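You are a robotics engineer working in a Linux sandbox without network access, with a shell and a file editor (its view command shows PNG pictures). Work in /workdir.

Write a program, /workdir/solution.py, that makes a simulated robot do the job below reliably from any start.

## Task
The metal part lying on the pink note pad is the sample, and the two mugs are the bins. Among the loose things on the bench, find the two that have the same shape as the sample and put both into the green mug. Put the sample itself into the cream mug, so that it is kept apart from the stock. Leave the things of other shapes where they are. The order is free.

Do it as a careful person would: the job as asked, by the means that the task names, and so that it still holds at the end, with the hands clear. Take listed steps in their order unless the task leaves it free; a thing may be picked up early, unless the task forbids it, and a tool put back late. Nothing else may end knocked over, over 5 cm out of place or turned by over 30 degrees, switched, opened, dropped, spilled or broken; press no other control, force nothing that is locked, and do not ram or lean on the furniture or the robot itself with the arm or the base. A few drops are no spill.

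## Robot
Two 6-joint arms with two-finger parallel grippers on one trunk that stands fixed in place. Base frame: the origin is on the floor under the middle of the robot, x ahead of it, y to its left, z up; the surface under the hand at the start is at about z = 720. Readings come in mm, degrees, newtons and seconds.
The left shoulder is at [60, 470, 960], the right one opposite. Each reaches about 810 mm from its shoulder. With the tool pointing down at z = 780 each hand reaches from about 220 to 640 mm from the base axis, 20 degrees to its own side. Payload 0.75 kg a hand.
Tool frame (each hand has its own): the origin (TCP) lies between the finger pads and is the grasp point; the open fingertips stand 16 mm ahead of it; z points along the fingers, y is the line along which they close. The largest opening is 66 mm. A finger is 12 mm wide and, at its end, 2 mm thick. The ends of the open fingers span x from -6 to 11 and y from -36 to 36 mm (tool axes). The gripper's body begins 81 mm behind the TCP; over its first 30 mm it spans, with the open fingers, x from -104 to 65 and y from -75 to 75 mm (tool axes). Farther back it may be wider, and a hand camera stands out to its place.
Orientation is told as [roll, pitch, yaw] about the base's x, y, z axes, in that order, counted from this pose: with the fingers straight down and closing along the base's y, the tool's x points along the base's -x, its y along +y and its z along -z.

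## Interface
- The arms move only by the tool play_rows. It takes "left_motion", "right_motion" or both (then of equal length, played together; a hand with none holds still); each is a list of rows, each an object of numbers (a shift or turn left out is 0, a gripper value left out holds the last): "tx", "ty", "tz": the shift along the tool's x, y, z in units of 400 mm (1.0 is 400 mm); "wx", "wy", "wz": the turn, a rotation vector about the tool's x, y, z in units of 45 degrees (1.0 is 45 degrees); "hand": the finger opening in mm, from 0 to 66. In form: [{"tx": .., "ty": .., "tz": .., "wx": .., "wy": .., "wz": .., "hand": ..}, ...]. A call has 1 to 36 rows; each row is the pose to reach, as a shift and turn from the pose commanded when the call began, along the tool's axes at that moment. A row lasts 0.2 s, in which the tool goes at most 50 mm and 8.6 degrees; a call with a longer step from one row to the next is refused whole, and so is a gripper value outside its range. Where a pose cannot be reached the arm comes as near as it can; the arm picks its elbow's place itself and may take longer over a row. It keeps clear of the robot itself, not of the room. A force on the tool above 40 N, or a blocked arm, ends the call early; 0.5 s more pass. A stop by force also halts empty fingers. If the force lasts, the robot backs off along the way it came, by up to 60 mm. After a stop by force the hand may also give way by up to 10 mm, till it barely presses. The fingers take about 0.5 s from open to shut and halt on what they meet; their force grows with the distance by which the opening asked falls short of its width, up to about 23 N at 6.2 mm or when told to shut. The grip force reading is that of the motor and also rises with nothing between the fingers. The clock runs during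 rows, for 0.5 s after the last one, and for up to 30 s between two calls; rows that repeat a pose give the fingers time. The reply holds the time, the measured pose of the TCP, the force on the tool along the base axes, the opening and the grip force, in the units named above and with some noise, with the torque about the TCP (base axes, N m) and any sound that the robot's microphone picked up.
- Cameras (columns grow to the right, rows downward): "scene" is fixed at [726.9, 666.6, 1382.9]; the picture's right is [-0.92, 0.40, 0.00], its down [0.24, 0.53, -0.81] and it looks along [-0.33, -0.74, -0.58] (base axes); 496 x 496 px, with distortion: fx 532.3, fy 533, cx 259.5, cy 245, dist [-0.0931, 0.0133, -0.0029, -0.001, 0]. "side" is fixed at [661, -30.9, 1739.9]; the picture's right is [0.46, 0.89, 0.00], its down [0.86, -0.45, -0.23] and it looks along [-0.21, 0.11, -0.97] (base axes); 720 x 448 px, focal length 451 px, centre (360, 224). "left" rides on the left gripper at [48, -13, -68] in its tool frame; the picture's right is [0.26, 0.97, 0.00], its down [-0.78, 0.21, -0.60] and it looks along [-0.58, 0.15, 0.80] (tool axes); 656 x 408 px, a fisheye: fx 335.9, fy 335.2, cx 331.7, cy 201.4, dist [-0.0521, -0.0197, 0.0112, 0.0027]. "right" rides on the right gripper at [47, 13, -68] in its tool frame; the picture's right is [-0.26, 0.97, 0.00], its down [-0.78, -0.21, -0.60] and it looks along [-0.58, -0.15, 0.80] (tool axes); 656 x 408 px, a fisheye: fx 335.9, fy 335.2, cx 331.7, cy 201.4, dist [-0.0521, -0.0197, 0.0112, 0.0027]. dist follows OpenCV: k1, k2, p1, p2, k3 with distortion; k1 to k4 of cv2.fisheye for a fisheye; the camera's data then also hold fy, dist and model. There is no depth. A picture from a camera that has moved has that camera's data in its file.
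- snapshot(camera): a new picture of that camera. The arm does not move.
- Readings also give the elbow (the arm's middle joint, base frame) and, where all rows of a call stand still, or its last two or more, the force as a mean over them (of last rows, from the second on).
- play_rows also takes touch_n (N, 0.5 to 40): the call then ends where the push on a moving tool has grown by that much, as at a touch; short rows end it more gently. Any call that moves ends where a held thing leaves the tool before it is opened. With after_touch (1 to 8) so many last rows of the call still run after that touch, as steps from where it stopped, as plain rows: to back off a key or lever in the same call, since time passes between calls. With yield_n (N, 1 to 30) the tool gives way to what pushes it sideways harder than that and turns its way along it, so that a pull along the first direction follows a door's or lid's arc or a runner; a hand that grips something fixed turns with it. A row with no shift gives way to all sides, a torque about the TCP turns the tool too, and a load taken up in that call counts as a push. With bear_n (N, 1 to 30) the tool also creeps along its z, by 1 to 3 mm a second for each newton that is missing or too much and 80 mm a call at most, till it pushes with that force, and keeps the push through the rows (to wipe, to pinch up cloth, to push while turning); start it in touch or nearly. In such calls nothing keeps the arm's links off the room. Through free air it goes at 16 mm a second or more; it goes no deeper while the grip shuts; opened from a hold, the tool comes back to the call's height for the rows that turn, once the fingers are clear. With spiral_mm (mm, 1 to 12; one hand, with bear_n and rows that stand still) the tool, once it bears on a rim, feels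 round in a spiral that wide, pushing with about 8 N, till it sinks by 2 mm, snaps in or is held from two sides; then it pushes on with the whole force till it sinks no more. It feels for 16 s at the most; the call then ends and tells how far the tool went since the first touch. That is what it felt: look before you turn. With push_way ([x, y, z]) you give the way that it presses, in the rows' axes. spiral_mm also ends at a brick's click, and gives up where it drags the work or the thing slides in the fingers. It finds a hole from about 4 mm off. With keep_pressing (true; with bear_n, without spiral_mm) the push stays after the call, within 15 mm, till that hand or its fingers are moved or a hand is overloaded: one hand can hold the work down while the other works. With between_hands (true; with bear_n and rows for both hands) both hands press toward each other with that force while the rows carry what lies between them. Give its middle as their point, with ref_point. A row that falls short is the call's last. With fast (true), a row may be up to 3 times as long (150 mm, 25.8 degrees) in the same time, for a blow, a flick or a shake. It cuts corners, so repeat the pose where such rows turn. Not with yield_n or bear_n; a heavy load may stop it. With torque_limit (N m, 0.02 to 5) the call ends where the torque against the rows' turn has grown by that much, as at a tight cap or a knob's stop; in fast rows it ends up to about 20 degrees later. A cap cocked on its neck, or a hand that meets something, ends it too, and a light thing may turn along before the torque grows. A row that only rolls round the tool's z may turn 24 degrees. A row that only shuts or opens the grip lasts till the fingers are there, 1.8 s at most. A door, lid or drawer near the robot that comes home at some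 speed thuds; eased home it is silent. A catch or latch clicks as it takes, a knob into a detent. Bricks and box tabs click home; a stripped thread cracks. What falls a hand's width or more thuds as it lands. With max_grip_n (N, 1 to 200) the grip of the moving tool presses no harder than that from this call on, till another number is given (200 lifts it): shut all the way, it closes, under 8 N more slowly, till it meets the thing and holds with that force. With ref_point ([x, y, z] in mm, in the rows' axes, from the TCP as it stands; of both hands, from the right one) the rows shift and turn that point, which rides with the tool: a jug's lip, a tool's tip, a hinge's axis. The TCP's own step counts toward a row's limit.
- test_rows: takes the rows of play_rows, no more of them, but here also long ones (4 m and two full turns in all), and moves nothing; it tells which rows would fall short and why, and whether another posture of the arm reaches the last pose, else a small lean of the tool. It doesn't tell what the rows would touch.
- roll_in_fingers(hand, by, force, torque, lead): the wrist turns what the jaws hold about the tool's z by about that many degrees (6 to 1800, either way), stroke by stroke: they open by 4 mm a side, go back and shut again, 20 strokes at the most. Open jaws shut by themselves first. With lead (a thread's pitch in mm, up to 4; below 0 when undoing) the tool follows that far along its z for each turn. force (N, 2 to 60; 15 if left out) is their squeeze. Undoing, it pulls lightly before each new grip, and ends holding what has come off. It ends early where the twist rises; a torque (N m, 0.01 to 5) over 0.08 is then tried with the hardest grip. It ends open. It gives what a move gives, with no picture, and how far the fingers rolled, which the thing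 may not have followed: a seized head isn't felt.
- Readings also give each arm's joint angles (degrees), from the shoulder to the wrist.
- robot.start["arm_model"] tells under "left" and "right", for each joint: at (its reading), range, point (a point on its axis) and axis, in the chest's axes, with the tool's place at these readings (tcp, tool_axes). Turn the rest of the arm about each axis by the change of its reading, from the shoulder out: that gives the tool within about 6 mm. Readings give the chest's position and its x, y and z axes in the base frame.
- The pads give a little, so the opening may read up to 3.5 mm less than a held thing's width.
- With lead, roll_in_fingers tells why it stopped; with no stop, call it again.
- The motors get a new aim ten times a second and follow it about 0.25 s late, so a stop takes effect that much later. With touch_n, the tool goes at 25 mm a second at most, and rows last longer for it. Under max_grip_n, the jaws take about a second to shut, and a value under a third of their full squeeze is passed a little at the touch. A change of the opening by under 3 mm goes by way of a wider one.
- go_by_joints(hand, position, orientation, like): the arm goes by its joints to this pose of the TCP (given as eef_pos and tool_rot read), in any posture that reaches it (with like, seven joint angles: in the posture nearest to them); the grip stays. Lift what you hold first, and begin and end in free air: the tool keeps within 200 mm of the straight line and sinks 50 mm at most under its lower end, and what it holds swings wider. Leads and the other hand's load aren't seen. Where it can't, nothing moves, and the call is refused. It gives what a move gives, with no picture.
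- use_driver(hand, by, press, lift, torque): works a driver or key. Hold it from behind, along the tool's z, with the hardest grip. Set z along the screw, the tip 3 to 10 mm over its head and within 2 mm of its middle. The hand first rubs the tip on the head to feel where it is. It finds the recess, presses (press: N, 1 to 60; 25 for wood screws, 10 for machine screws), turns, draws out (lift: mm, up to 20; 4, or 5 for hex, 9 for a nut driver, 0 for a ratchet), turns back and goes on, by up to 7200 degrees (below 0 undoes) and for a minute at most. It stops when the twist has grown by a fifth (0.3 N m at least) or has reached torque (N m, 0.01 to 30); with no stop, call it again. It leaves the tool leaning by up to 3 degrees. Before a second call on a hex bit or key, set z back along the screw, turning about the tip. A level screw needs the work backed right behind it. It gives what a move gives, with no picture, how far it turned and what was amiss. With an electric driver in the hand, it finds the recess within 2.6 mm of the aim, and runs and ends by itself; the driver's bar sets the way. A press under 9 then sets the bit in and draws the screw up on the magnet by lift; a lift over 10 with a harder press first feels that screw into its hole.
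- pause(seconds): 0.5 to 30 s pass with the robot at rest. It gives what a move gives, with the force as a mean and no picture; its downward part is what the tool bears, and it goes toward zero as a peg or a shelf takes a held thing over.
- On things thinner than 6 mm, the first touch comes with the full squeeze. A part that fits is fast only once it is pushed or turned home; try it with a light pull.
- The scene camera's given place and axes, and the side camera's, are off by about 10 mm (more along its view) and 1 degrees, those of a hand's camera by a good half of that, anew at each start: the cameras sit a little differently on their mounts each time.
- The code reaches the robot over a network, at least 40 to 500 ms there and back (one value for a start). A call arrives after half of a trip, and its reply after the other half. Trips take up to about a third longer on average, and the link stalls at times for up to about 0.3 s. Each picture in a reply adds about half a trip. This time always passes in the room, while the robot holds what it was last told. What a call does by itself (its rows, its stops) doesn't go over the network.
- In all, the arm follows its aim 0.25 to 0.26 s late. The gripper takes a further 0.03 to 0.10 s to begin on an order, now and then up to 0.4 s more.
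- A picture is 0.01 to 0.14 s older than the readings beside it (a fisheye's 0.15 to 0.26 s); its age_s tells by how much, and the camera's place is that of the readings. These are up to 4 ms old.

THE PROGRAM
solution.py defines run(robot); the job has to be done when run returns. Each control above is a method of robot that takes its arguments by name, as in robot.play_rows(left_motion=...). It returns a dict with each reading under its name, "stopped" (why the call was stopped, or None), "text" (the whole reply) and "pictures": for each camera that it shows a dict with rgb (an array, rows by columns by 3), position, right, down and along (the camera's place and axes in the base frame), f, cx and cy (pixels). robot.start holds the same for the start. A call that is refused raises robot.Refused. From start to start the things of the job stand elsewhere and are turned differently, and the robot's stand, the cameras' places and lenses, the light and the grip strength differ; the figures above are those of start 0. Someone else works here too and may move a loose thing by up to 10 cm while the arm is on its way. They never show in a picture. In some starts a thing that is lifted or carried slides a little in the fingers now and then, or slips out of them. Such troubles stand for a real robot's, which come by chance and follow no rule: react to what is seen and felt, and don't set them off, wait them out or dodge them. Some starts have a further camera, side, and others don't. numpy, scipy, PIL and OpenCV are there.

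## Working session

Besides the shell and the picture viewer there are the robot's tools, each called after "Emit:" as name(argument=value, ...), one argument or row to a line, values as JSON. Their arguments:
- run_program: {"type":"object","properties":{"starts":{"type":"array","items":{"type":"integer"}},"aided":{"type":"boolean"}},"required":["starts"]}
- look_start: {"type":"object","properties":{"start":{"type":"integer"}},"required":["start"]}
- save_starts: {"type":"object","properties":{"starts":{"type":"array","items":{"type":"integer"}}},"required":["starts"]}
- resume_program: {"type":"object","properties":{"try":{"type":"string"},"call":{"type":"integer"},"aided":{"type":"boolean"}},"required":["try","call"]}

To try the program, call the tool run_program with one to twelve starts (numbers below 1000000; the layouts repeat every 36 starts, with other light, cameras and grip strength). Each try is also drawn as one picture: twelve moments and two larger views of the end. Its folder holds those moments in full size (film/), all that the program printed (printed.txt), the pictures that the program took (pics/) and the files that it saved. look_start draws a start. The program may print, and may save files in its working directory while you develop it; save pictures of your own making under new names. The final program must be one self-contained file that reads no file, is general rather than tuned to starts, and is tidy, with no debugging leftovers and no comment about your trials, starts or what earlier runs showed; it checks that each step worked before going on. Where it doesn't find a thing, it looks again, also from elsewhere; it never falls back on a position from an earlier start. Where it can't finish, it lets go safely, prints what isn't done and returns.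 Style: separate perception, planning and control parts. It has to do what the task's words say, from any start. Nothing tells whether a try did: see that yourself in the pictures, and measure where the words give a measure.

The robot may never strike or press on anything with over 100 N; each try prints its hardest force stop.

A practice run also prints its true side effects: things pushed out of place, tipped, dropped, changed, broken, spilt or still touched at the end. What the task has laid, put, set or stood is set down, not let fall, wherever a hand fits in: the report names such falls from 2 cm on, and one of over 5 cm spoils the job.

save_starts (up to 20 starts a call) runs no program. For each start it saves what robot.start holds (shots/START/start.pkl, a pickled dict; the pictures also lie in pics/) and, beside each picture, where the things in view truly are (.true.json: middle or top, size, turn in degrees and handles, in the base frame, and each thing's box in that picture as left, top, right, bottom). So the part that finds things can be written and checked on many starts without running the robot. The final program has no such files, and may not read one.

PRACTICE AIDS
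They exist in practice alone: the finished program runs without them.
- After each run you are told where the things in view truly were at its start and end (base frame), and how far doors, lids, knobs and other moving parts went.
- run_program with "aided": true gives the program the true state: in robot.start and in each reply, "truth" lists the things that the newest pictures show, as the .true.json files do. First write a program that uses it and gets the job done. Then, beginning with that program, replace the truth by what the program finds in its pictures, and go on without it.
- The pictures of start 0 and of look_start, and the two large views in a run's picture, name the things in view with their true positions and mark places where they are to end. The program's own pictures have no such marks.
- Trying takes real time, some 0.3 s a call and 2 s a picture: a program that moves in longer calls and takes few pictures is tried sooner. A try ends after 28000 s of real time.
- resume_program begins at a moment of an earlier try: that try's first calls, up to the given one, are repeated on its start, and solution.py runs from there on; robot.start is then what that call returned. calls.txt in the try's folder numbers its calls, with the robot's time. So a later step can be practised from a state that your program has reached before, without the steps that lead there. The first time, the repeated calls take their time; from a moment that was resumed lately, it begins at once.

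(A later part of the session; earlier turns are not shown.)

```bash
cd /workdir; mkdir -p dev; cat > dev/truth.py <<'E'
import json,glob,sys,pickle
def things(s):
    out=[]
    for f in sorted(glob.glob(f'/workdir/shots/{s}/pics/*.true.json')):
        for t in json.load(open(f))['things']:
            if not any(o['name']==t['name'] and o.get('centre')==t.get('centre') for o in out): out.append(t)
    return out
if __name__=='__main__':
    for s in sys.argv[1:]:
        d=pickle.load(open(f'/workdir/shots/{s}/start.pkl','rb'))
        print('---',s,d['left_eef_pos'],d['right_eef_pos'],d['chest position'],list(d['pictures']))
        for t in sorted(things(s),key=lambda t:t['name']):
            print('  ',t['name'],t.get('centre'),t.get('size'),t.get('yaw'),t.get('tilt'),t.get('foot_top_z'),t.get('handles',''))
E
python3 dev/truth.py $(seq 0 19)
```

```text
--- 0 [321.7, 148.6, 1047.1] [333.5, -118.7, 1022.9] [0.1, 0.0, 960.2] ['scene', 'right', 'left', 'side']
   marker pen [400.0, 340.0, 729.0] [135.0, 20.0, 18.0] -10.0 0 [720.0, 738.0] 
   mug [612.0, 229.0, 767.0] [116.0, 78.0, 95.0] -75.0 0 [720.0, 815.0] [[626.0, 177.0, 775.0]]
   mug [652.0, -118.0, 767.0] [116.0, 78.0, 95.0] 48.0 0 [720.0, 815.0] [[688.0, -78.0, 775.0]]
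   pencil [360.0, 150.0, 724.0] [172.0, 8.0, 8.0] -5.0 0 [720.0, 728.0] 
   room key [415.0, 70.0, 721.0] [50.0, 23.0, 2.0] -90.0 0 [720.0, 722.0] 
   sticky notes [495.0, -170.0, 725.0] [76.0, 76.0, 10.0] -90.0 0 [720.0, 730.0] 
   teaspoon [462.0, 207.0, 727.0] [140.0, 29.0, 14.0] 1.0 0 [720.0, 734.0] [[443.0, 206.0, 727.0]]
   teaspoon [316.0, -15.0, 727.0] [140.0, 29.0, 14.0] -151.0 0 [720.0, 734.0] [[333.0, -5.0, 727.0]]
   teaspoon [495.0, -170.0, 736.0] [140.0, 29.0, 14.0] -90.0 1 [727.0, 744.0] [[495.0, -151.0, 735.0]]
   usb stick [345.0, -120.0, 724.0] [58.0, 18.0, 9.0] -90.0 0 [720.0, 729.0] 
--- 1 [324.8, 140.6, 1059.9] [334.4, -115.5, 1000.0] [0.2, -0.1, 960.0] ['scene', 'right', 'left', 'side']
   marker pen [400.0, 340.0, 729.0] [135.0, 20.0, 18.0] -10.0 0 [720.0, 738.0] 
   mug [547.0, 196.0, 767.0] [116.0, 78.0, 95.0] -169.0 0 [720.0, 815.0] [[495.0, 185.0, 775.0]]
   mug [632.0, -131.0, 767.0] [116.0, 78.0, 95.0] 11.0 0 [720.0, 815.0] [[684.0, -121.0, 775.0]]
   pencil [360.0, 150.0, 724.0] [172.0, 8.0, 8.0] -5.0 0 [720.0, 728.0] 
   right bench drawer [444.0, -199.0, 593.0] None None None None [[215.0, -198.0, 615.0]]
   room key [415.0, 70.0, 721.0] [50.0, 23.0, 2.0] -90.0 0 [720.0, 722.0] 
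   sticky notes [495.0, -170.0, 725.0] [76.0, 76.0, 10.0] -90.0 0 [720.0, 730.0] 
   teaspoon [319.0, 224.0, 727.0] [140.0, 29.0, 14.0] -179.0 0 [720.0, 734.0] [[338.0, 224.0, 727.0]]
   teaspoon [281.0, -8.0, 727.0] [140.0, 29.0, 14.0] 9.0 0 [720.0, 734.0] [[262.0, -11.0, 727.0]]
   teaspoon [495.0, -170.0, 736.0] [140.0, 29.0, 14.0] -90.0 1 [727.0, 744.0] [[495.0, -151.0, 735.0]]
   usb stick [345.0, -120.0, 724.0] [58.0, 18.0, 9.0] -90.0 0 [720.0, 729.0] 
--- 2 [306.1, 179.4, 1122.7] [343.7, -83.6, 999.6] [0.1, 0.1, 960.0] ['scene', 'right', 'left', 'side']
   marker pen [300.0, 340.0, 729.0] [135.0, 20.0, 18.0] -10.0 0 [720.0, 738.0] 
   mug [438.0, 264.0, 767.0] [116.0, 78.0, 95.0] 81.0 0 [720.0, 815.0] [[446.0, 317.0, 775.0]]
   mug [537.0, -116.0, 767.0] [116.0, 78.0, 95.0] 45.0 0 [720.0, 815.0] [[574.0, -78.0, 775.0]]
   pencil [260.0, 150.0, 724.0] [172.0, 8.0, 8.0] -5.0 0 [720.0, 728.0] 
   room key [315.0, 70.0, 721.0] [50.0, 23.0, 2.0] -90.0 0 [720.0, 722.0] 
   sticky notes [395.0, -170.0, 725.0] [76.0, 76.0, 10.0] -90.0 0 [720.0, 730.0] 
   teaspoon [279.0, 206.0, 727.0] [140.0, 29.0, 14.0] 178.0 0 [720.0, 734.0] [[298.0, 205.0, 727.0]]
   teaspoon [218.0, 79.0, 727.0] [140.0, 29.0, 14.0] 6.0 0 [720.0, 734.0] [[199.0, 77.0, 727.0]]
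   teaspoon [395.0, -170.0, 736.0] [140.0, 29.0, 14.0] -90.0 1 [727.0, 744.0] [[395.0, -151.0, 735.0]]
   usb stick [245.0, -120.0, 724.0] [58.0, 18.0, 9.0] -90.0 0 [720.0, 729.0] 
--- 3 [338.7, 103.1, 1000.5] [265.9, -116.0, 1086.6] [-0.1, -0.1, 960.0] ['scene', 'right', 'left', 'side']
   coiled ivory cable [637.0, 126.0, 727.0] None None None None 
   coiled ivory cable small plug [618.0, 104.0, 732.0] [11.0, 6.0, 28.0] -163.0 87 [728.0, 737.0] 
   coiled ivory cable wide plug [658.0, 121.0, 735.0] [15.0, 8.0, 38.0] -150.0 94 [730.0, 741.0] 
   front left coiled white cable [626.0, 188.0, 727.0] None None None None 
   front left coiled white cable small plug [630.0, 211.0, 734.0] [11.0, 6.0, 28.0] 56.0 93 [730.0, 738.0] 
   front left coiled white cable wide plug [606.0, 189.0, 735.0] [15.0, 8.0, 38.0] 36.0 92 [730.0, 740.0] 
   marker pen [300.0, 290.0, 729.0] [135.0, 20.0, 18.0] -10.0 0 [720.0, 738.0] 
   mug [507.0, 95.0, 767.0] [116.0, 78.0, 95.0] 68.0 0 [720.0, 815.0] [[527.0, 145.0, 775.0]]
   mug [511.0, -98.0, 767.0] [116.0, 78.0, 95.0] 35.0 0 [720.0, 815.0] [[554.0, -67.0, 775.0]]
   pencil [260.0, 100.0, 724.0] [172.0, 8.0, 8.0] -5.0 0 [720.0, 728.0] 
   room key [315.0, 20.0, 721.0] [50.0, 23.0, 2.0] -90.0 0 [720.0, 722.0] 
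   sticky notes [395.0, -220.0, 725.0] [76.0, 76.0, 10.0] -90.0 0 [720.0, 730.0] 
   teaspoon [319.0, 167.0, 727.0] [140.0, 29.0, 14.0] -20.0 0 [720.0, 734.0] [[301.0, 174.0, 727.0]]
   teaspoon [315.0, -87.0, 727.0] [140.0, 29.0, 14.0] 168.0 0 [720.0, 734.0] [[334.0, -91.0, 727.0]]
   teaspoon [395.0, -220.0, 736.0] [140.0, 29.0, 14.0] -90.0 1 [727.0, 744.0] [[395.0, -201.0, 735.0]]
   usb stick [245.0, -170.0, 724.0] [58.0, 18.0, 9.0] -90.0 0 [720.0, 729.0] 
--- 4 [333.8, 118.8, 1050.7] [264.7, -119.1, 1087.0] [0.1, 0.0, 959.9] ['scene', 'right', 'left', 'side']
   marker pen [450.0, 290.0, 729.0] [135.0, 20.0, 18.0] -10.0 0 [720.0, 738.0] 
   mug [600.0, 111.0, 767.0] [116.0, 78.0, 95.0] -67.0 0 [720.0, 815.0] [[621.0, 61.0, 775.0]]
   mug [652.0, -96.0, 767.0] [116.0, 78.0, 95.0] 167.0 0 [720.0, 815.0] [[599.0, -85.0, 775.0]]
   pencil [410.0, 100.0, 724.0] [172.0, 8.0, 8.0] -5.0 0 [720.0, 728.0] 
   room key [465.0, 20.0, 721.0] [50.0, 23.0, 2.0] -90.0 0 [720.0, 722.0] 
   teaspoon [319.0, 225.0, 727.0] [140.0, 29.0, 14.0] 72.0 0 [720.0, 734.0] [[313.0, 207.0, 727.0]]
   teaspoon [470.0, -75.0, 727.0] [140.0, 29.0, 14.0] 6.0 0 [720.0, 734.0] [[451.0, -77.0, 727.0]]
   teaspoon [545.0, -220.0, 736.0] [140.0, 29.0, 14.0] -90.0 1 [727.0, 744.0] [[545.0, -201.0, 735.0]]
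   usb stick [395.0, -170.0, 724.0] [58.0, 18.0, 9.0] -90.0 0 [720.0, 729.0] 
--- 5 [265.2, 117.8, 1092.6] [324.9, -139.2, 1001.1] [-0.0, 0.0, 960.0] ['scene', 'right', 'left', 'side']
   marker pen [350.0, 290.0, 729.0] [135.0, 20.0, 18.0] -10.0 0 [720.0, 738.0] 
   mug [485.0, 106.0, 767.0] [116.0, 78.0, 95.0] 89.0 0 [720.0, 815.0] [[486.0, 160.0, 775.0]]
   mug [608.0, -192.0, 767.0] [116.0, 78.0, 95.0] -79.0 0 [720.0, 815.0] [[619.0, -244.0, 775.0]]
   pencil [310.0, 100.0, 724.0] [172.0, 8.0, 8.0] -5.0 0 [720.0, 728.0] 
   right bench drawer [394.0, -249.0, 593.0] None None None None [[165.0, -248.0, 615.0]]
   room key [365.0, 20.0, 721.0] [50.0, 23.0, 2.0] -90.0 0 [720.0, 722.0] 
   sticky notes [445.0, -220.0, 725.0] [76.0, 76.0, 10.0] -90.0 0 [720.0, 730.0] 
   teaspoon [459.0, 212.0, 727.0] [140.0, 29.0, 14.0] -6.0 0 [720.0, 734.0] [[440.0, 214.0, 727.0]]
   teaspoon [357.0, -36.0, 727.0] [140.0, 29.0, 14.0] 179.0 0 [720.0, 734.0] [[376.0, -36.0, 727.0]]
   teaspoon [445.0, -220.0, 736.0] [140.0, 29.0, 14.0] -90.0 1 [727.0, 744.0] [[445.0, -201.0, 735.0]]
   usb stick [295.0, -170.0, 724.0] [58.0, 18.0, 9.0] -90.0 0 [720.0, 729.0] 
--- 6 [339.7, 99.6, 999.8] [374.2, -185.1, 1001.0] [0.1, 0.1, 959.9] ['scene', 'right', 'left', 'side']
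   marker pen [450.0, 290.0, 729.0] [135.0, 20.0, 18.0] -10.0 0 [720.0, 738.0] 
   mug [583.0, 170.0, 767.0] [116.0, 78.0, 95.0] 79.0 0 [720.0, 815.0] [[594.0, 222.0, 775.0]]
   mug [696.0, -155.0, 767.0] [116.0, 78.0, 95.0] 140.0 0 [720.0, 815.0] [[655.0, -121.0, 775.0]]
   pencil [410.0, 100.0, 724.0] [172.0, 8.0, 8.0] -5.0 0 [720.0, 728.0] 
   right bench drawer [494.0, -249.0, 593.0] None None None None [[265.0, -248.0, 615.0]]
   room key [465.0, 20.0, 721.0] [50.0, 23.0, 2.0] -90.0 0 [720.0, 722.0] 
   sticky notes [545.0, -220.0, 725.0] [76.0, 76.0, 10.0] -90.0 0 [720.0, 730.0] 
   teaspoon [329.0, 276.0, 727.0] [140.0, 29.0, 14.0] 113.0 0 [720.0, 734.0] [[337.0, 258.0, 727.0]]
   teaspoon [455.0, -98.0, 727.0] [140.0, 29.0, 14.0] 171.0 0 [720.0, 734.0] [[474.0, -101.0, 727.0]]
   teaspoon [545.0, -220.0, 736.0] [140.0, 29.0, 14.0] -90.0 1 [727.0, 744.0] [[545.0, -201.0, 735.0]]
   usb stick [395.0, -170.0, 724.0] [58.0, 18.0, 9.0] -90.0 0 [720.0, 729.0] 
--- 7 [321.8, 147.6, 1037.1] [376.7, -182.7, 1000.5] [-0.0, -0.0, 960.0] ['scene', 'right', 'left', 'side']
   coiled ivory cable [637.0, 176.0, 727.0] None None None None 
   coiled ivory cable small plug [618.0, 154.0, 732.0] [11.0, 6.0, 28.0] -163.0 87 [728.0, 737.0] 
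   front left coiled white cable [626.0, 238.0, 727.0] None None None None 
   front left coiled white cable small plug [630.0, 261.0, 734.0] [11.0, 6.0, 28.0] 56.0 93 [730.0, 738.0] 
   front left coiled white cable wide plug [606.0, 239.0, 735.0] [15.0, 8.0, 38.0] 36.0 92 [730.0, 740.0] 
   marker pen [300.0, 340.0, 729.0] [135.0, 20.0, 18.0] -10.0 0 [720.0, 738.0] 
   mug [482.0, 105.0, 767.0] [116.0, 78.0, 95.0] -155.0 0 [720.0, 815.0] [[433.0, 82.0, 775.0]]
   mug [578.0, -31.0, 767.0] [116.0, 78.0, 95.0] 21.0 0 [720.0, 815.0] [[628.0, -12.0, 775.0]]
   pencil [260.0, 150.0, 724.0] [172.0, 8.0, 8.0] -5.0 0 [720.0, 728.0] 
   room key [315.0, 70.0, 721.0] [50.0, 23.0, 2.0] -90.0 0 [720.0, 722.0] 
   sticky notes [395.0, -170.0, 725.0] [76.0, 76.0, 10.0] -90.0 0 [720.0, 730.0] 
   teaspoon [241.0, 230.0, 727.0] [140.0, 29.0, 14.0] 166.0 0 [720.0, 734.0] [[260.0, 225.0, 727.0]]
   teaspoon [348.0, -29.0, 727.0] [140.0, 29.0, 14.0] -159.0 0 [720.0, 734.0] [[366.0, -22.0, 727.0]]
   teaspoon [395.0, -170.0, 736.0] [140.0, 29.0, 14.0] -90.0 1 [727.0, 744.0] [[395.0, -151.0, 735.0]]
   usb stick [245.0, -120.0, 724.0] [58.0, 18.0, 9.0] -90.0 0 [720.0, 729.0] 
--- 8 [322.7, 146.5, 1025.2] [338.1, -105.4, 999.9] [-0.0, -0.1, 959.9] ['scene', 'right', 'left', 'side']
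   coiled ivory cable [637.0, 176.0, 727.0] None None None None 
   coiled ivory cable small plug [618.0, 154.0, 732.0] [11.0, 6.0, 28.0] -163.0 87 [728.0, 737.0] 
   coiled ivory cable wide plug [658.0, 171.0, 735.0] [15.0, 8.0, 38.0] -150.0 94 [730.0, 741.0] 
   front left coiled white cable [626.0, 238.0, 727.0] None None None None 
   front left coiled white cable small plug [630.0, 261.0, 734.0] [11.0, 6.0, 28.0] 56.0 93 [730.0, 738.0] 
   front left coiled white cable wide plug [606.0, 239.0, 735.0] [15.0, 8.0, 38.0] 36.0 92 [730.0, 740.0] 
   marker pen [300.0, 340.0, 729.0] [135.0, 20.0, 18.0] -10.0 0 [720.0, 738.0] 
   mug [463.0, 233.0, 767.0] [116.0, 78.0, 95.0] -89.0 0 [720.0, 815.0] [[464.0, 180.0, 775.0]]
   mug [566.0, -96.0, 767.0] [116.0, 78.0, 95.0] -3.0 0 [720.0, 815.0] [[619.0, -98.0, 775.0]]
   pencil [260.0, 150.0, 724.0] [172.0, 8.0, 8.0] -5.0 0 [720.0, 728.0] 
   room key [315.0, 70.0, 721.0] [50.0, 23.0, 2.0] -90.0 0 [720.0, 722.0] 
   sticky notes [395.0, -170.0, 725.0] [76.0, 76.0, 10.0] -90.0 0 [720.0, 730.0] 
   teaspoon [338.0, 248.0, 727.0] [140.0, 29.0, 14.0] -146.0 0 [720.0, 734.0] [[354.0, 259.0, 727.0]]
   teaspoon [319.0, -38.0, 727.0] [140.0, 29.0, 14.0] -164.0 0 [720.0, 734.0] [[338.0, -33.0, 727.0]]
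   teaspoon [395.0, -170.0, 736.0] [140.0, 29.0, 14.0] -90.0 1 [727.0, 744.0] [[395.0, -151.0, 735.0]]
   usb stick [245.0, -120.0, 724.0] [58.0, 18.0, 9.0] -90.0 0 [720.0, 729.0] 
--- 9 [315.5, 161.3, 1040.0] [341.4, -90.3, 1000.0] [0.1, 0.0, 960.1] ['scene', 'right', 'left', 'side']
   coiled ivory cable small plug [618.0, 154.0, 732.0] [11.0, 6.0, 28.0] -163.0 87 [728.0, 737.0] 
   front left coiled white cable wide plug [606.0, 239.0, 735.0] [15.0, 8.0, 38.0] 36.0 92 [730.0, 740.0] 
   marker pen [300.0, 340.0, 729.0] [135.0, 20.0, 18.0] -10.0 0 [720.0, 738.0] 
   mug [455.0, 119.0, 767.0] [116.0, 78.0, 95.0] -95.0 0 [720.0, 815.0] [[450.0, 66.0, 775.0]]
   mug [602.0, -40.0, 767.0] [116.0, 78.0, 95.0] -122.0 0 [720.0, 815.0] [[574.0, -85.0, 775.0]]
   pencil [260.0, 150.0, 724.0] [172.0, 8.0, 8.0] -5.0 0 [720.0, 728.0] 
   room key [315.0, 70.0, 721.0] [50.0, 23.0, 2.0] -90.0 0 [720.0, 722.0] 
   sticky notes [395.0, -170.0, 725.0] [76.0, 76.0, 10.0] -90.0 0 [720.0, 730.0] 
   teaspoon [399.0, 265.0, 727.0] [140.0, 29.0, 14.0] -22.0 0 [720.0, 734.0] [[381.0, 272.0, 727.0]]
   teaspoon [227.0, 57.0, 727.0] [140.0, 29.0, 14.0] 53.0 0 [720.0, 734.0] [[216.0, 41.0, 727.0]]
   teaspoon [395.0, -170.0, 736.0] [140.0, 29.0, 14.0] -90.0 1 [727.0, 744.0] [[395.0, -151.0, 735.0]]
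   usb stick [245.0, -120.0, 724.0] [58.0, 18.0, 9.0] -90.0 0 [720.0, 729.0] 
--- 10 [261.3, 126.3, 1094.2] [345.6, -76.0, 999.6] [-0.0, 0.0, 960.0] ['scene', 'right', 'left', 'side']
   marker pen [400.0, 340.0, 729.0] [135.0, 20.0, 18.0] -10.0 0 [720.0, 738.0] 
   mug [567.0, 275.0, 767.0] [116.0, 78.0, 95.0] 160.0 0 [720.0, 815.0] [[517.0, 293.0, 775.0]]
   mug [606.0, -48.0, 767.0] [116.0, 78.0, 95.0] 23.0 0 [720.0, 815.0] [[655.0, -28.0, 775.0]]
   pencil [360.0, 150.0, 724.0] [172.0, 8.0, 8.0] -5.0 0 [720.0, 728.0] 
   right bench drawer [444.0, -199.0, 593.0] None None None None [[215.0, -199.0, 615.0]]
   room key [415.0, 70.0, 721.0] [50.0, 23.0, 2.0] -90.0 0 [720.0, 722.0] 
   sticky notes [495.0, -170.0, 725.0] [76.0, 76.0, 10.0] -90.0 0 [720.0, 730.0] 
   teaspoon [386.0, 231.0, 727.0] [140.0, 29.0, 14.0] 19.0 0 [720.0, 734.0] [[368.0, 224.0, 727.0]]
   teaspoon [305.0, -12.0, 727.0] [140.0, 29.0, 14.0] -49.0 0 [720.0, 734.0] [[292.0, 3.0, 727.0]]
   teaspoon [495.0, -170.0, 736.0] [140.0, 29.0, 14.0] -90.0 1 [727.0, 744.0] [[495.0, -151.0, 735.0]]
   usb stick [345.0, -120.0, 724.0] [58.0, 18.0, 9.0] -90.0 0 [720.0, 729.0] 
--- 11 [261.4, 126.1, 1085.7] [273.1, -96.8, 1055.5] [-0.2, -0.1, 960.0] ['scene', 'right', 'left', 'side']
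   marker pen [350.0, 290.0, 729.0] [135.0, 20.0, 18.0] -10.0 0 [720.0, 738.0] 
   mug [492.0, 165.0, 767.0] [116.0, 78.0, 95.0] -24.0 0 [720.0, 815.0] [[542.0, 143.0, 775.0]]
   mug [539.0, -101.0, 767.0] [116.0, 78.0, 95.0] -74.0 0 [720.0, 815.0] [[554.0, -153.0, 775.0]]
   pencil [310.0, 100.0, 724.0] [172.0, 8.0, 8.0] -5.0 0 [720.0, 728.0] 
   room key [365.0, 20.0, 721.0] [50.0, 23.0, 2.0] -90.0 0 [720.0, 722.0] 
   sticky notes [445.0, -220.0, 725.0] [76.0, 76.0, 10.0] -90.0 0 [720.0, 730.0] 
   teaspoon [306.0, 217.0, 727.0] [140.0, 29.0, 14.0] -14.0 0 [720.0, 734.0] [[287.0, 222.0, 727.0]]
   teaspoon [273.0, -34.0, 727.0] [140.0, 29.0, 14.0] 111.0 0 [720.0, 734.0] [[280.0, -52.0, 727.0]]
   teaspoon [445.0, -220.0, 736.0] [140.0, 29.0, 14.0] -90.0 1 [727.0, 744.0] [[445.0, -201.0, 735.0]]
   usb stick [295.0, -170.0, 724.0] [58.0, 18.0, 9.0] -90.0 0 [720.0, 729.0] 
--- 12 [349.9, 54.3, 998.9] [451.2, -337.6, 1031.9] [0.2, -0.1, 960.0] ['scene', 'right', 'left', 'side']
   coiled ivory cable [687.0, 26.0, 727.0] None None None None 
   coiled ivory cable small plug [668.0, 4.0, 732.0] [11.0, 6.0, 28.0] -163.0 87 [728.0, 737.0] 
   coiled ivory cable wide plug [708.0, 21.0, 735.0] [15.0, 8.0, 38.0] -150.0 94 [730.0, 741.0] 
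   front left coiled white cable [676.0, 88.0, 727.0] None None None None 
   front left coiled white cable small plug [680.0, 111.0, 734.0] [11.0, 6.0, 28.0] 56.0 93 [730.0, 738.0] 
   front left coiled white cable wide plug [656.0, 89.0, 735.0] [15.0, 8.0, 38.0] 36.0 92 [730.0, 740.0] 
   marker pen [350.0, 190.0, 729.0] [135.0, 20.0, 18.0] -10.0 0 [720.0, 738.0] 
   mug [492.0, 62.0, 767.0] [116.0, 78.0, 95.0] 37.0 0 [720.0, 815.0] [[535.0, 94.0, 775.0]]
   mug [519.0, -101.0, 767.0] [116.0, 78.0, 95.0] -42.0 0 [720.0, 815.0] [[559.0, -137.0, 775.0]]
   pencil [310.0, 0.0, 724.0] [172.0, 8.0, 8.0] -5.0 0 [720.0, 728.0] 
   room key [365.0, -80.0, 721.0] [50.0, 23.0, 2.0] -90.0 0 [720.0, 722.0] 
   sticky notes [445.0, -320.0, 725.0] [76.0, 76.0, 10.0] -90.0 0 [720.0, 730.0] 
   teaspoon [266.0, 79.0, 727.0] [140.0, 29.0, 14.0] -150.0 0 [720.0, 734.0] [[283.0, 89.0, 727.0]]
   teaspoon [347.0, -165.0, 727.0] [140.0, 29.0, 14.0] -167.0 0 [720.0, 734.0] [[366.0, -161.0, 727.0]]
   teaspoon [445.0, -320.0, 736.0] [140.0, 29.0, 14.0] -90.0 1 [727.0, 744.0] [[445.0, -301.0, 735.0]]
   usb stick [295.0, -270.0, 724.0] [58.0, 18.0, 9.0] -90.0 0 [720.0, 729.0] 
--- 13 [302.4, 184.6, 1080.7] [343.8, -84.8, 1000.1] [-0.1, 0.1, 960.2] ['scene', 'right', 'left', 'side']
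   marker pen [350.0, 340.0, 729.0] [135.0, 20.0, 18.0] -10.0 0 [720.0, 738.0] 
   mug [533.0, 295.0, 767.0] [116.0, 78.0, 95.0] 24.0 0 [720.0, 815.0] [[582.0, 318.0, 775.0]]
   mug [637.0, -105.0, 767.0] [116.0, 78.0, 95.0] 50.0 0 [720.0, 815.0] [[672.0, -64.0, 775.0]]
   pencil [310.0, 150.0, 724.0] [172.0, 8.0, 8.0] -5.0 0 [720.0, 728.0] 
   room key [365.0, 70.0, 721.0] [50.0, 23.0, 2.0] -90.0 0 [720.0, 722.0] 
   sticky notes [445.0, -170.0, 725.0] [76.0, 76.0, 10.0] -90.0 0 [720.0, 730.0] 
   teaspoon [274.0, 243.0, 727.0] [140.0, 29.0, 14.0] 36.0 0 [720.0, 734.0] [[258.0, 231.0, 727.0]]
   teaspoon [297.0, -56.0, 727.0] [140.0, 29.0, 14.0] -3.0 0 [720.0, 734.0] [[278.0, -55.0, 727.0]]
   teaspoon [445.0, -170.0, 736.0] [140.0, 29.0, 14.0] -90.0 1 [727.0, 744.0] [[445.0, -151.0, 735.0]]
   usb stick [295.0, -120.0, 724.0] [58.0, 18.0, 9.0] -90.0 0 [720.0, 729.0] 
--- 14 [328.6, 132.0, 1001.2] [328.1, -132.4, 1043.2] [-0.0, -0.3, 960.1] ['scene', 'right', 'left', 'side']
   marker pen [450.0, 290.0, 729.0] [135.0, 20.0, 18.0] -10.0 0 [720.0, 738.0] 
   mug [629.0, 221.0, 767.0] [116.0, 78.0, 95.0] 172.0 0 [720.0, 815.0] [[576.0, 228.0, 775.0]]
   mug [624.0, 23.0, 767.0] [116.0, 78.0, 95.0] -18.0 0 [720.0, 815.0] [[675.0, 6.0, 775.0]]
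   pencil [410.0, 100.0, 724.0] [172.0, 8.0, 8.0] -5.0 0 [720.0, 728.0] 
   room key [465.0, 20.0, 721.0] [50.0, 23.0, 2.0] -90.0 0 [720.0, 722.0] 
   sticky notes [545.0, -220.0, 725.0] [76.0, 76.0, 10.0] -90.0 0 [720.0, 730.0] 
   teaspoon [333.0, 209.0, 727.0] [140.0, 29.0, 14.0] -96.0 0 [720.0, 734.0] [[335.0, 228.0, 727.0]]
   teaspoon [471.0, -36.0, 727.0] [140.0, 29.0, 14.0] -14.0 0 [720.0, 734.0] [[452.0, -31.0, 727.0]]
   teaspoon [545.0, -220.0, 736.0] [140.0, 29.0, 14.0] -90.0 1 [727.0, 744.0] [[545.0, -201.0, 735.0]]
   usb stick [395.0, -170.0, 724.0] [58.0, 18.0, 9.0] -90.0 0 [720.0, 729.0] 
--- 15 [281.6, 71.5, 1056.3] [356.0, -220.3, 1075.4] [0.0, -0.1, 959.9] ['scene', 'right', 'left', 'side']
   marker pen [350.0, 290.0, 729.0] [135.0, 20.0, 18.0] -10.0 0 [720.0, 738.0] 
   mug [508.0, 57.0, 767.0] [116.0, 78.0, 95.0] 135.0 0 [720.0, 815.0] [[471.0, 95.0, 775.0]]
   mug [661.0, -106.0, 767.0] [116.0, 78.0, 95.0] 70.0 0 [720.0, 815.0] [[679.0, -56.0, 775.0]]
   pencil [310.0, 100.0, 724.0] [172.0, 8.0, 8.0] -5.0 0 [720.0, 728.0] 
   room key [365.0, 20.0, 721.0] [50.0, 23.0, 2.0] -90.0 0 [720.0, 722.0] 
   sticky notes [445.0, -220.0, 725.0] [76.0, 76.0, 10.0] -90.0 0 [720.0, 730.0] 
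   teaspoon [470.0, 193.0, 727.0] [140.0, 29.0, 14.0] -170.0 0 [720.0, 734.0] [[489.0, 196.0, 727.0]]
   teaspoon [356.0, -96.0, 727.0] [140.0, 29.0, 14.0] -166.0 0 [720.0, 734.0] [[375.0, -91.0, 727.0]]
   teaspoon [445.0, -220.0, 736.0] [140.0, 29.0, 14.0] -90.0 1 [727.0, 744.0] [[445.0, -201.0, 735.0]]
   usb stick [295.0, -170.0, 724.0] [58.0, 18.0, 9.0] -90.0 0 [720.0, 729.0] 
--- 16 [330.3, 127.3, 1051.3] [322.0, -148.3, 1048.3] [0.1, -0.0, 960.1] ['scene', 'right', 'left', 'side']
   marker pen [350.0, 290.0, 729.0] [135.0, 20.0, 18.0] -10.0 0 [720.0, 738.0] 
   mug [533.0, 23.0, 767.0] [116.0, 78.0, 95.0] -73.0 0 [720.0, 815.0] [[549.0, -28.0, 775.0]]
   mug [611.0, -141.0, 767.0] [116.0, 78.0, 95.0] -137.0 0 [720.0, 815.0] [[572.0, -178.0, 775.0]]
   pencil [310.0, 100.0, 724.0] [172.0, 8.0, 8.0] -5.0 0 [720.0, 728.0] 
   room key [365.0, 20.0, 721.0] [50.0, 23.0, 2.0] -90.0 0 [720.0, 722.0] 
   sticky notes [445.0, -220.0, 725.0] [76.0, 76.0, 10.0] -90.0 0 [720.0, 730.0] 
   teaspoon [490.0, 203.0, 727.0] [140.0, 29.0, 14.0] -94.0 0 [720.0, 734.0] [[491.0, 222.0, 727.0]]
   teaspoon [280.0, -17.0, 727.0] [140.0, 29.0, 14.0] -111.0 0 [720.0, 734.0] [[287.0, 1.0, 727.0]]
   teaspoon [445.0, -220.0, 736.0] [140.0, 29.0, 14.0] -90.0 1 [727.0, 744.0] [[445.0, -201.0, 735.0]]
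   usb stick [295.0, -170.0, 724.0] [58.0, 18.0, 9.0] -90.0 0 [720.0, 729.0] 
--- 17 [273.6, 96.4, 1070.2] [262.4, -124.1, 1090.7] [-0.0, 0.0, 959.9] ['scene', 'right', 'left', 'side']
   marker pen [300.0, 290.0, 729.0] [135.0, 20.0, 18.0] -10.0 0 [720.0, 738.0] 
   mug [489.0, 137.0, 767.0] [116.0, 78.0, 95.0] -86.0 0 [720.0, 815.0] [[494.0, 84.0, 775.0]]
   mug [592.0, -85.0, 767.0] [116.0, 78.0, 95.0] 158.0 0 [720.0, 815.0] [[543.0, -65.0, 775.0]]
   pencil [260.0, 100.0, 724.0] [172.0, 8.0, 8.0] -5.0 0 [720.0, 728.0] 
   room key [315.0, 20.0, 721.0] [50.0, 23.0, 2.0] -90.0 0 [720.0, 722.0] 
   sticky notes [395.0, -220.0, 725.0] [76.0, 76.0, 10.0] -90.0 0 [720.0, 730.0] 
   teaspoon [323.0, 164.0, 727.0] [140.0, 29.0, 14.0] 164.0 0 [720.0, 734.0] [[342.0, 159.0, 727.0]]
   teaspoon [316.0, -97.0, 727.0] [140.0, 29.0, 14.0] -75.0 0 [720.0, 734.0] [[311.0, -78.0, 727.0]]
   teaspoon [395.0, -220.0, 736.0] [140.0, 29.0, 14.0] -90.0 1 [727.0, 744.0] [[395.0, -201.0, 735.0]]
   usb stick [245.0, -170.0, 724.0] [58.0, 18.0, 9.0] -90.0 0 [720.0, 729.0] 
--- 18 [333.6, 119.3, 1030.6] [270.3, -104.8, 1080.5] [-0.0, 0.0, 960.1] ['scene', 'right', 'left', 'side']
   coiled ivory cable [637.0, 126.0, 727.0] None None None None 
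   coiled ivory cable small plug [618.0, 104.0, 732.0] [11.0, 6.0, 28.0] -163.0 87 [728.0, 737.0] 
   coiled ivory cable wide plug [658.0, 121.0, 735.0] [15.0, 8.0, 38.0] -150.0 94 [730.0, 741.0] 
   front left coiled white cable [626.0, 188.0, 727.0] None None None None 
   front left coiled white cable small plug [630.0, 211.0, 734.0] [11.0, 6.0, 28.0] 56.0 93 [730.0, 738.0] 
   front left coiled white cable wide plug [606.0, 189.0, 735.0] [15.0, 8.0, 38.0] 36.0 92 [730.0, 740.0] 
   marker pen [300.0, 290.0, 729.0] [135.0, 20.0, 18.0] -10.0 0 [720.0, 738.0] 
   mug [453.0, 224.0, 767.0] [116.0, 78.0, 95.0] -71.0 0 [720.0, 815.0] [[470.0, 173.0, 775.0]]
   mug [502.0, -80.0, 767.0] [116.0, 78.0, 95.0] 71.0 0 [720.0, 815.0] [[520.0, -30.0, 775.0]]
   pencil [260.0, 100.0, 724.0] [172.0, 8.0, 8.0] -5.0 0 [720.0, 728.0] 
   room key [315.0, 20.0, 721.0] [50.0, 23.0, 2.0] -90.0 0 [720.0, 722.0] 
   sticky notes [395.0, -220.0, 725.0] [76.0, 76.0, 10.0] -90.0 0 [720.0, 730.0] 
   teaspoon [235.0, 186.0, 727.0] [140.0, 29.0, 14.0] 47.0 0 [720.0, 734.0] [[222.0, 172.0, 727.0]]
   teaspoon [232.0, -46.0, 727.0] [140.0, 29.0, 14.0] -52.0 0 [720.0, 734.0] [[220.0, -31.0, 727.0]]
   teaspoon [395.0, -220.0, 736.0] [140.0, 29.0, 14.0] -90.0 1 [727.0, 744.0] [[395.0, -201.0, 735.0]]
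   usb stick [245.0, -170.0, 724.0] [58.0, 18.0, 9.0] -90.0 0 [720.0, 729.0] 
--- 19 [346.5, 234.6, 1072.5] [336.1, -111.8, 1029.2] [0.0, -0.1, 959.9] ['scene', 'right', 'left', 'side']
   coiled ivory cable small plug [618.0, 154.0, 732.0] [11.0, 6.0, 28.0] -163.0 87 [728.0, 737.0] 
   front left coiled white cable [626.0, 238.0, 727.0] None None None None 
   front left coiled white cable small plug [630.0, 261.0, 734.0] [11.0, 6.0, 28.0] 56.0 93 [730.0, 738.0] 
   front left coiled white cable wide plug [606.0, 239.0, 735.0] [15.0, 8.0, 38.0] 36.0 92 [730.0, 740.0] 
   marker pen [300.0, 340.0, 729.0] [135.0, 20.0, 18.0] -10.0 0 [720.0, 738.0] 
   mug [475.0, 244.0, 767.0] [116.0, 78.0, 95.0] -125.0 0 [720.0, 815.0] [[444.0, 200.0, 775.0]]
   mug [535.0, -25.0, 767.0] [116.0, 78.0, 95.0] 66.0 0 [720.0, 815.0] [[557.0, 24.0, 775.0]]
   pencil [260.0, 150.0, 724.0] [172.0, 8.0, 8.0] -5.0 0 [720.0, 728.0] 
   room key [315.0, 70.0, 721.0] [50.0, 23.0, 2.0] -90.0 0 [720.0, 722.0] 
   sticky notes [395.0, -170.0, 725.0] [76.0, 76.0, 10.0] -90.0 0 [720.0, 730.0] 
   teaspoon [226.0, 240.0, 727.0] [140.0, 29.0, 14.0] 10.0 0 [720.0, 734.0] [[207.0, 236.0, 727.0]]
   teaspoon [367.0, -8.0, 727.0] [140.0, 29.0, 14.0] 81.0 0 [720.0, 734.0] [[364.0, -27.0, 727.0]]
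   teaspoon [395.0, -170.0, 736.0] [140.0, 29.0, 14.0] -90.0 1 [727.0, 744.0] [[395.0, -151.0, 735.0]]
   usb stick [245.0, -120.0, 724.0] [58.0, 18.0, 9.0] -90.0 0 [720.0, 729.0] 
```

Emit:
save_starts(
  starts=[20,21,22,23,24,25,26,27,28,29,30,31,32,33,34,35,36,37,38,39],
)

```text
shots/20: start.pkl, pics/000_scene.true.json, pics/000_right.true.json, pics/000_left.true.json, pics/000_side.true.json
shots/21: start.pkl, pics/000_scene.true.json, pics/000_right.true.json, pics/000_left.true.json, pics/000_side.true.json
shots/22: start.pkl, pics/000_scene.true.json, pics/000_right.true.json, pics/000_left.true.json, pics/000_side.true.json
shots/23: start.pkl, pics/000_scene.true.json, pics/000_right.true.json, pics/000_left.true.json, pics/000_side.true.json
shots/24: start.pkl, pics/000_scene.true.json, pics/000_right.true.json, pics/000_left.true.json, pics/000_side.true.json
shots/25: start.pkl, pics/000_scene.true.json, pics/000_right.true.json, pics/000_left.true.json, pics/000_side.true.json
shots/26: start.pkl, pics/000_scene.true.json, pics/000_right.true.json, pics/000_left.true.json, pics/000_side.true.json
shots/27: start.pkl, pics/000_scene.true.json, pics/000_right.true.json, pics/000_left.true.json, pics/000_side.true.json
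shots/28: start.pkl, pics/000_scene.true.json, pics/000_right.true.json, pics/000_left.true.json, pics/000_side.true.json
shots/29: start.pkl, pics/000_scene.true.json, pics/000_right.true.json, pics/000_left.true.json, pics/000_side.true.json
shots/30: start.pkl, pics/000_scene.true.json, pics/000_right.true.json, pics/000_left.true.json, pics/000_side.true.json
shots/31: start.pkl, pics/000_scene.true.json, pics/000_right.true.json, pics/000_left.true.json, pics/000_side.true.json
shots/32: start.pkl, pics/000_scene.true.json, pics/000_right.true.json, pics/000_left.true.json, pics/000_side.true.json
shots/33: start.pkl, pics/000_scene.true.json, pics/000_right.true.json, pics/000_left.true.json, pics/000_side.true.json
shots/34: start.pkl, pics/000_scene.true.json, pics/000_right.true.json, pics/000_left.true.json, pics/000_side.true.json
shots/35: start.pkl, pics/000_scene.true.json, pics/000_right.true.json, pics/000_left.true.json, pics/000_side.true.json
shots/36: start.pkl, pics/000_scene.true.json, pics/000_right.true.json, pics/000_left.true.json, pics/000_side.true.json
shots/37: start.pkl, pics/000_scene.true.json, pics/000_right.true.json, pics/000_left.true.json, pics/000_side.true.json
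shots/38: start.pkl, pics/000_scene.true.json, pics/000_right.true.json, pics/000_left.true.json, pics/000_side.true.json
shots/39: start.pkl, pics/000_scene.true.json, pics/000_right.true.json, pics/000_left.true.json, pics/000_side.true.json
```

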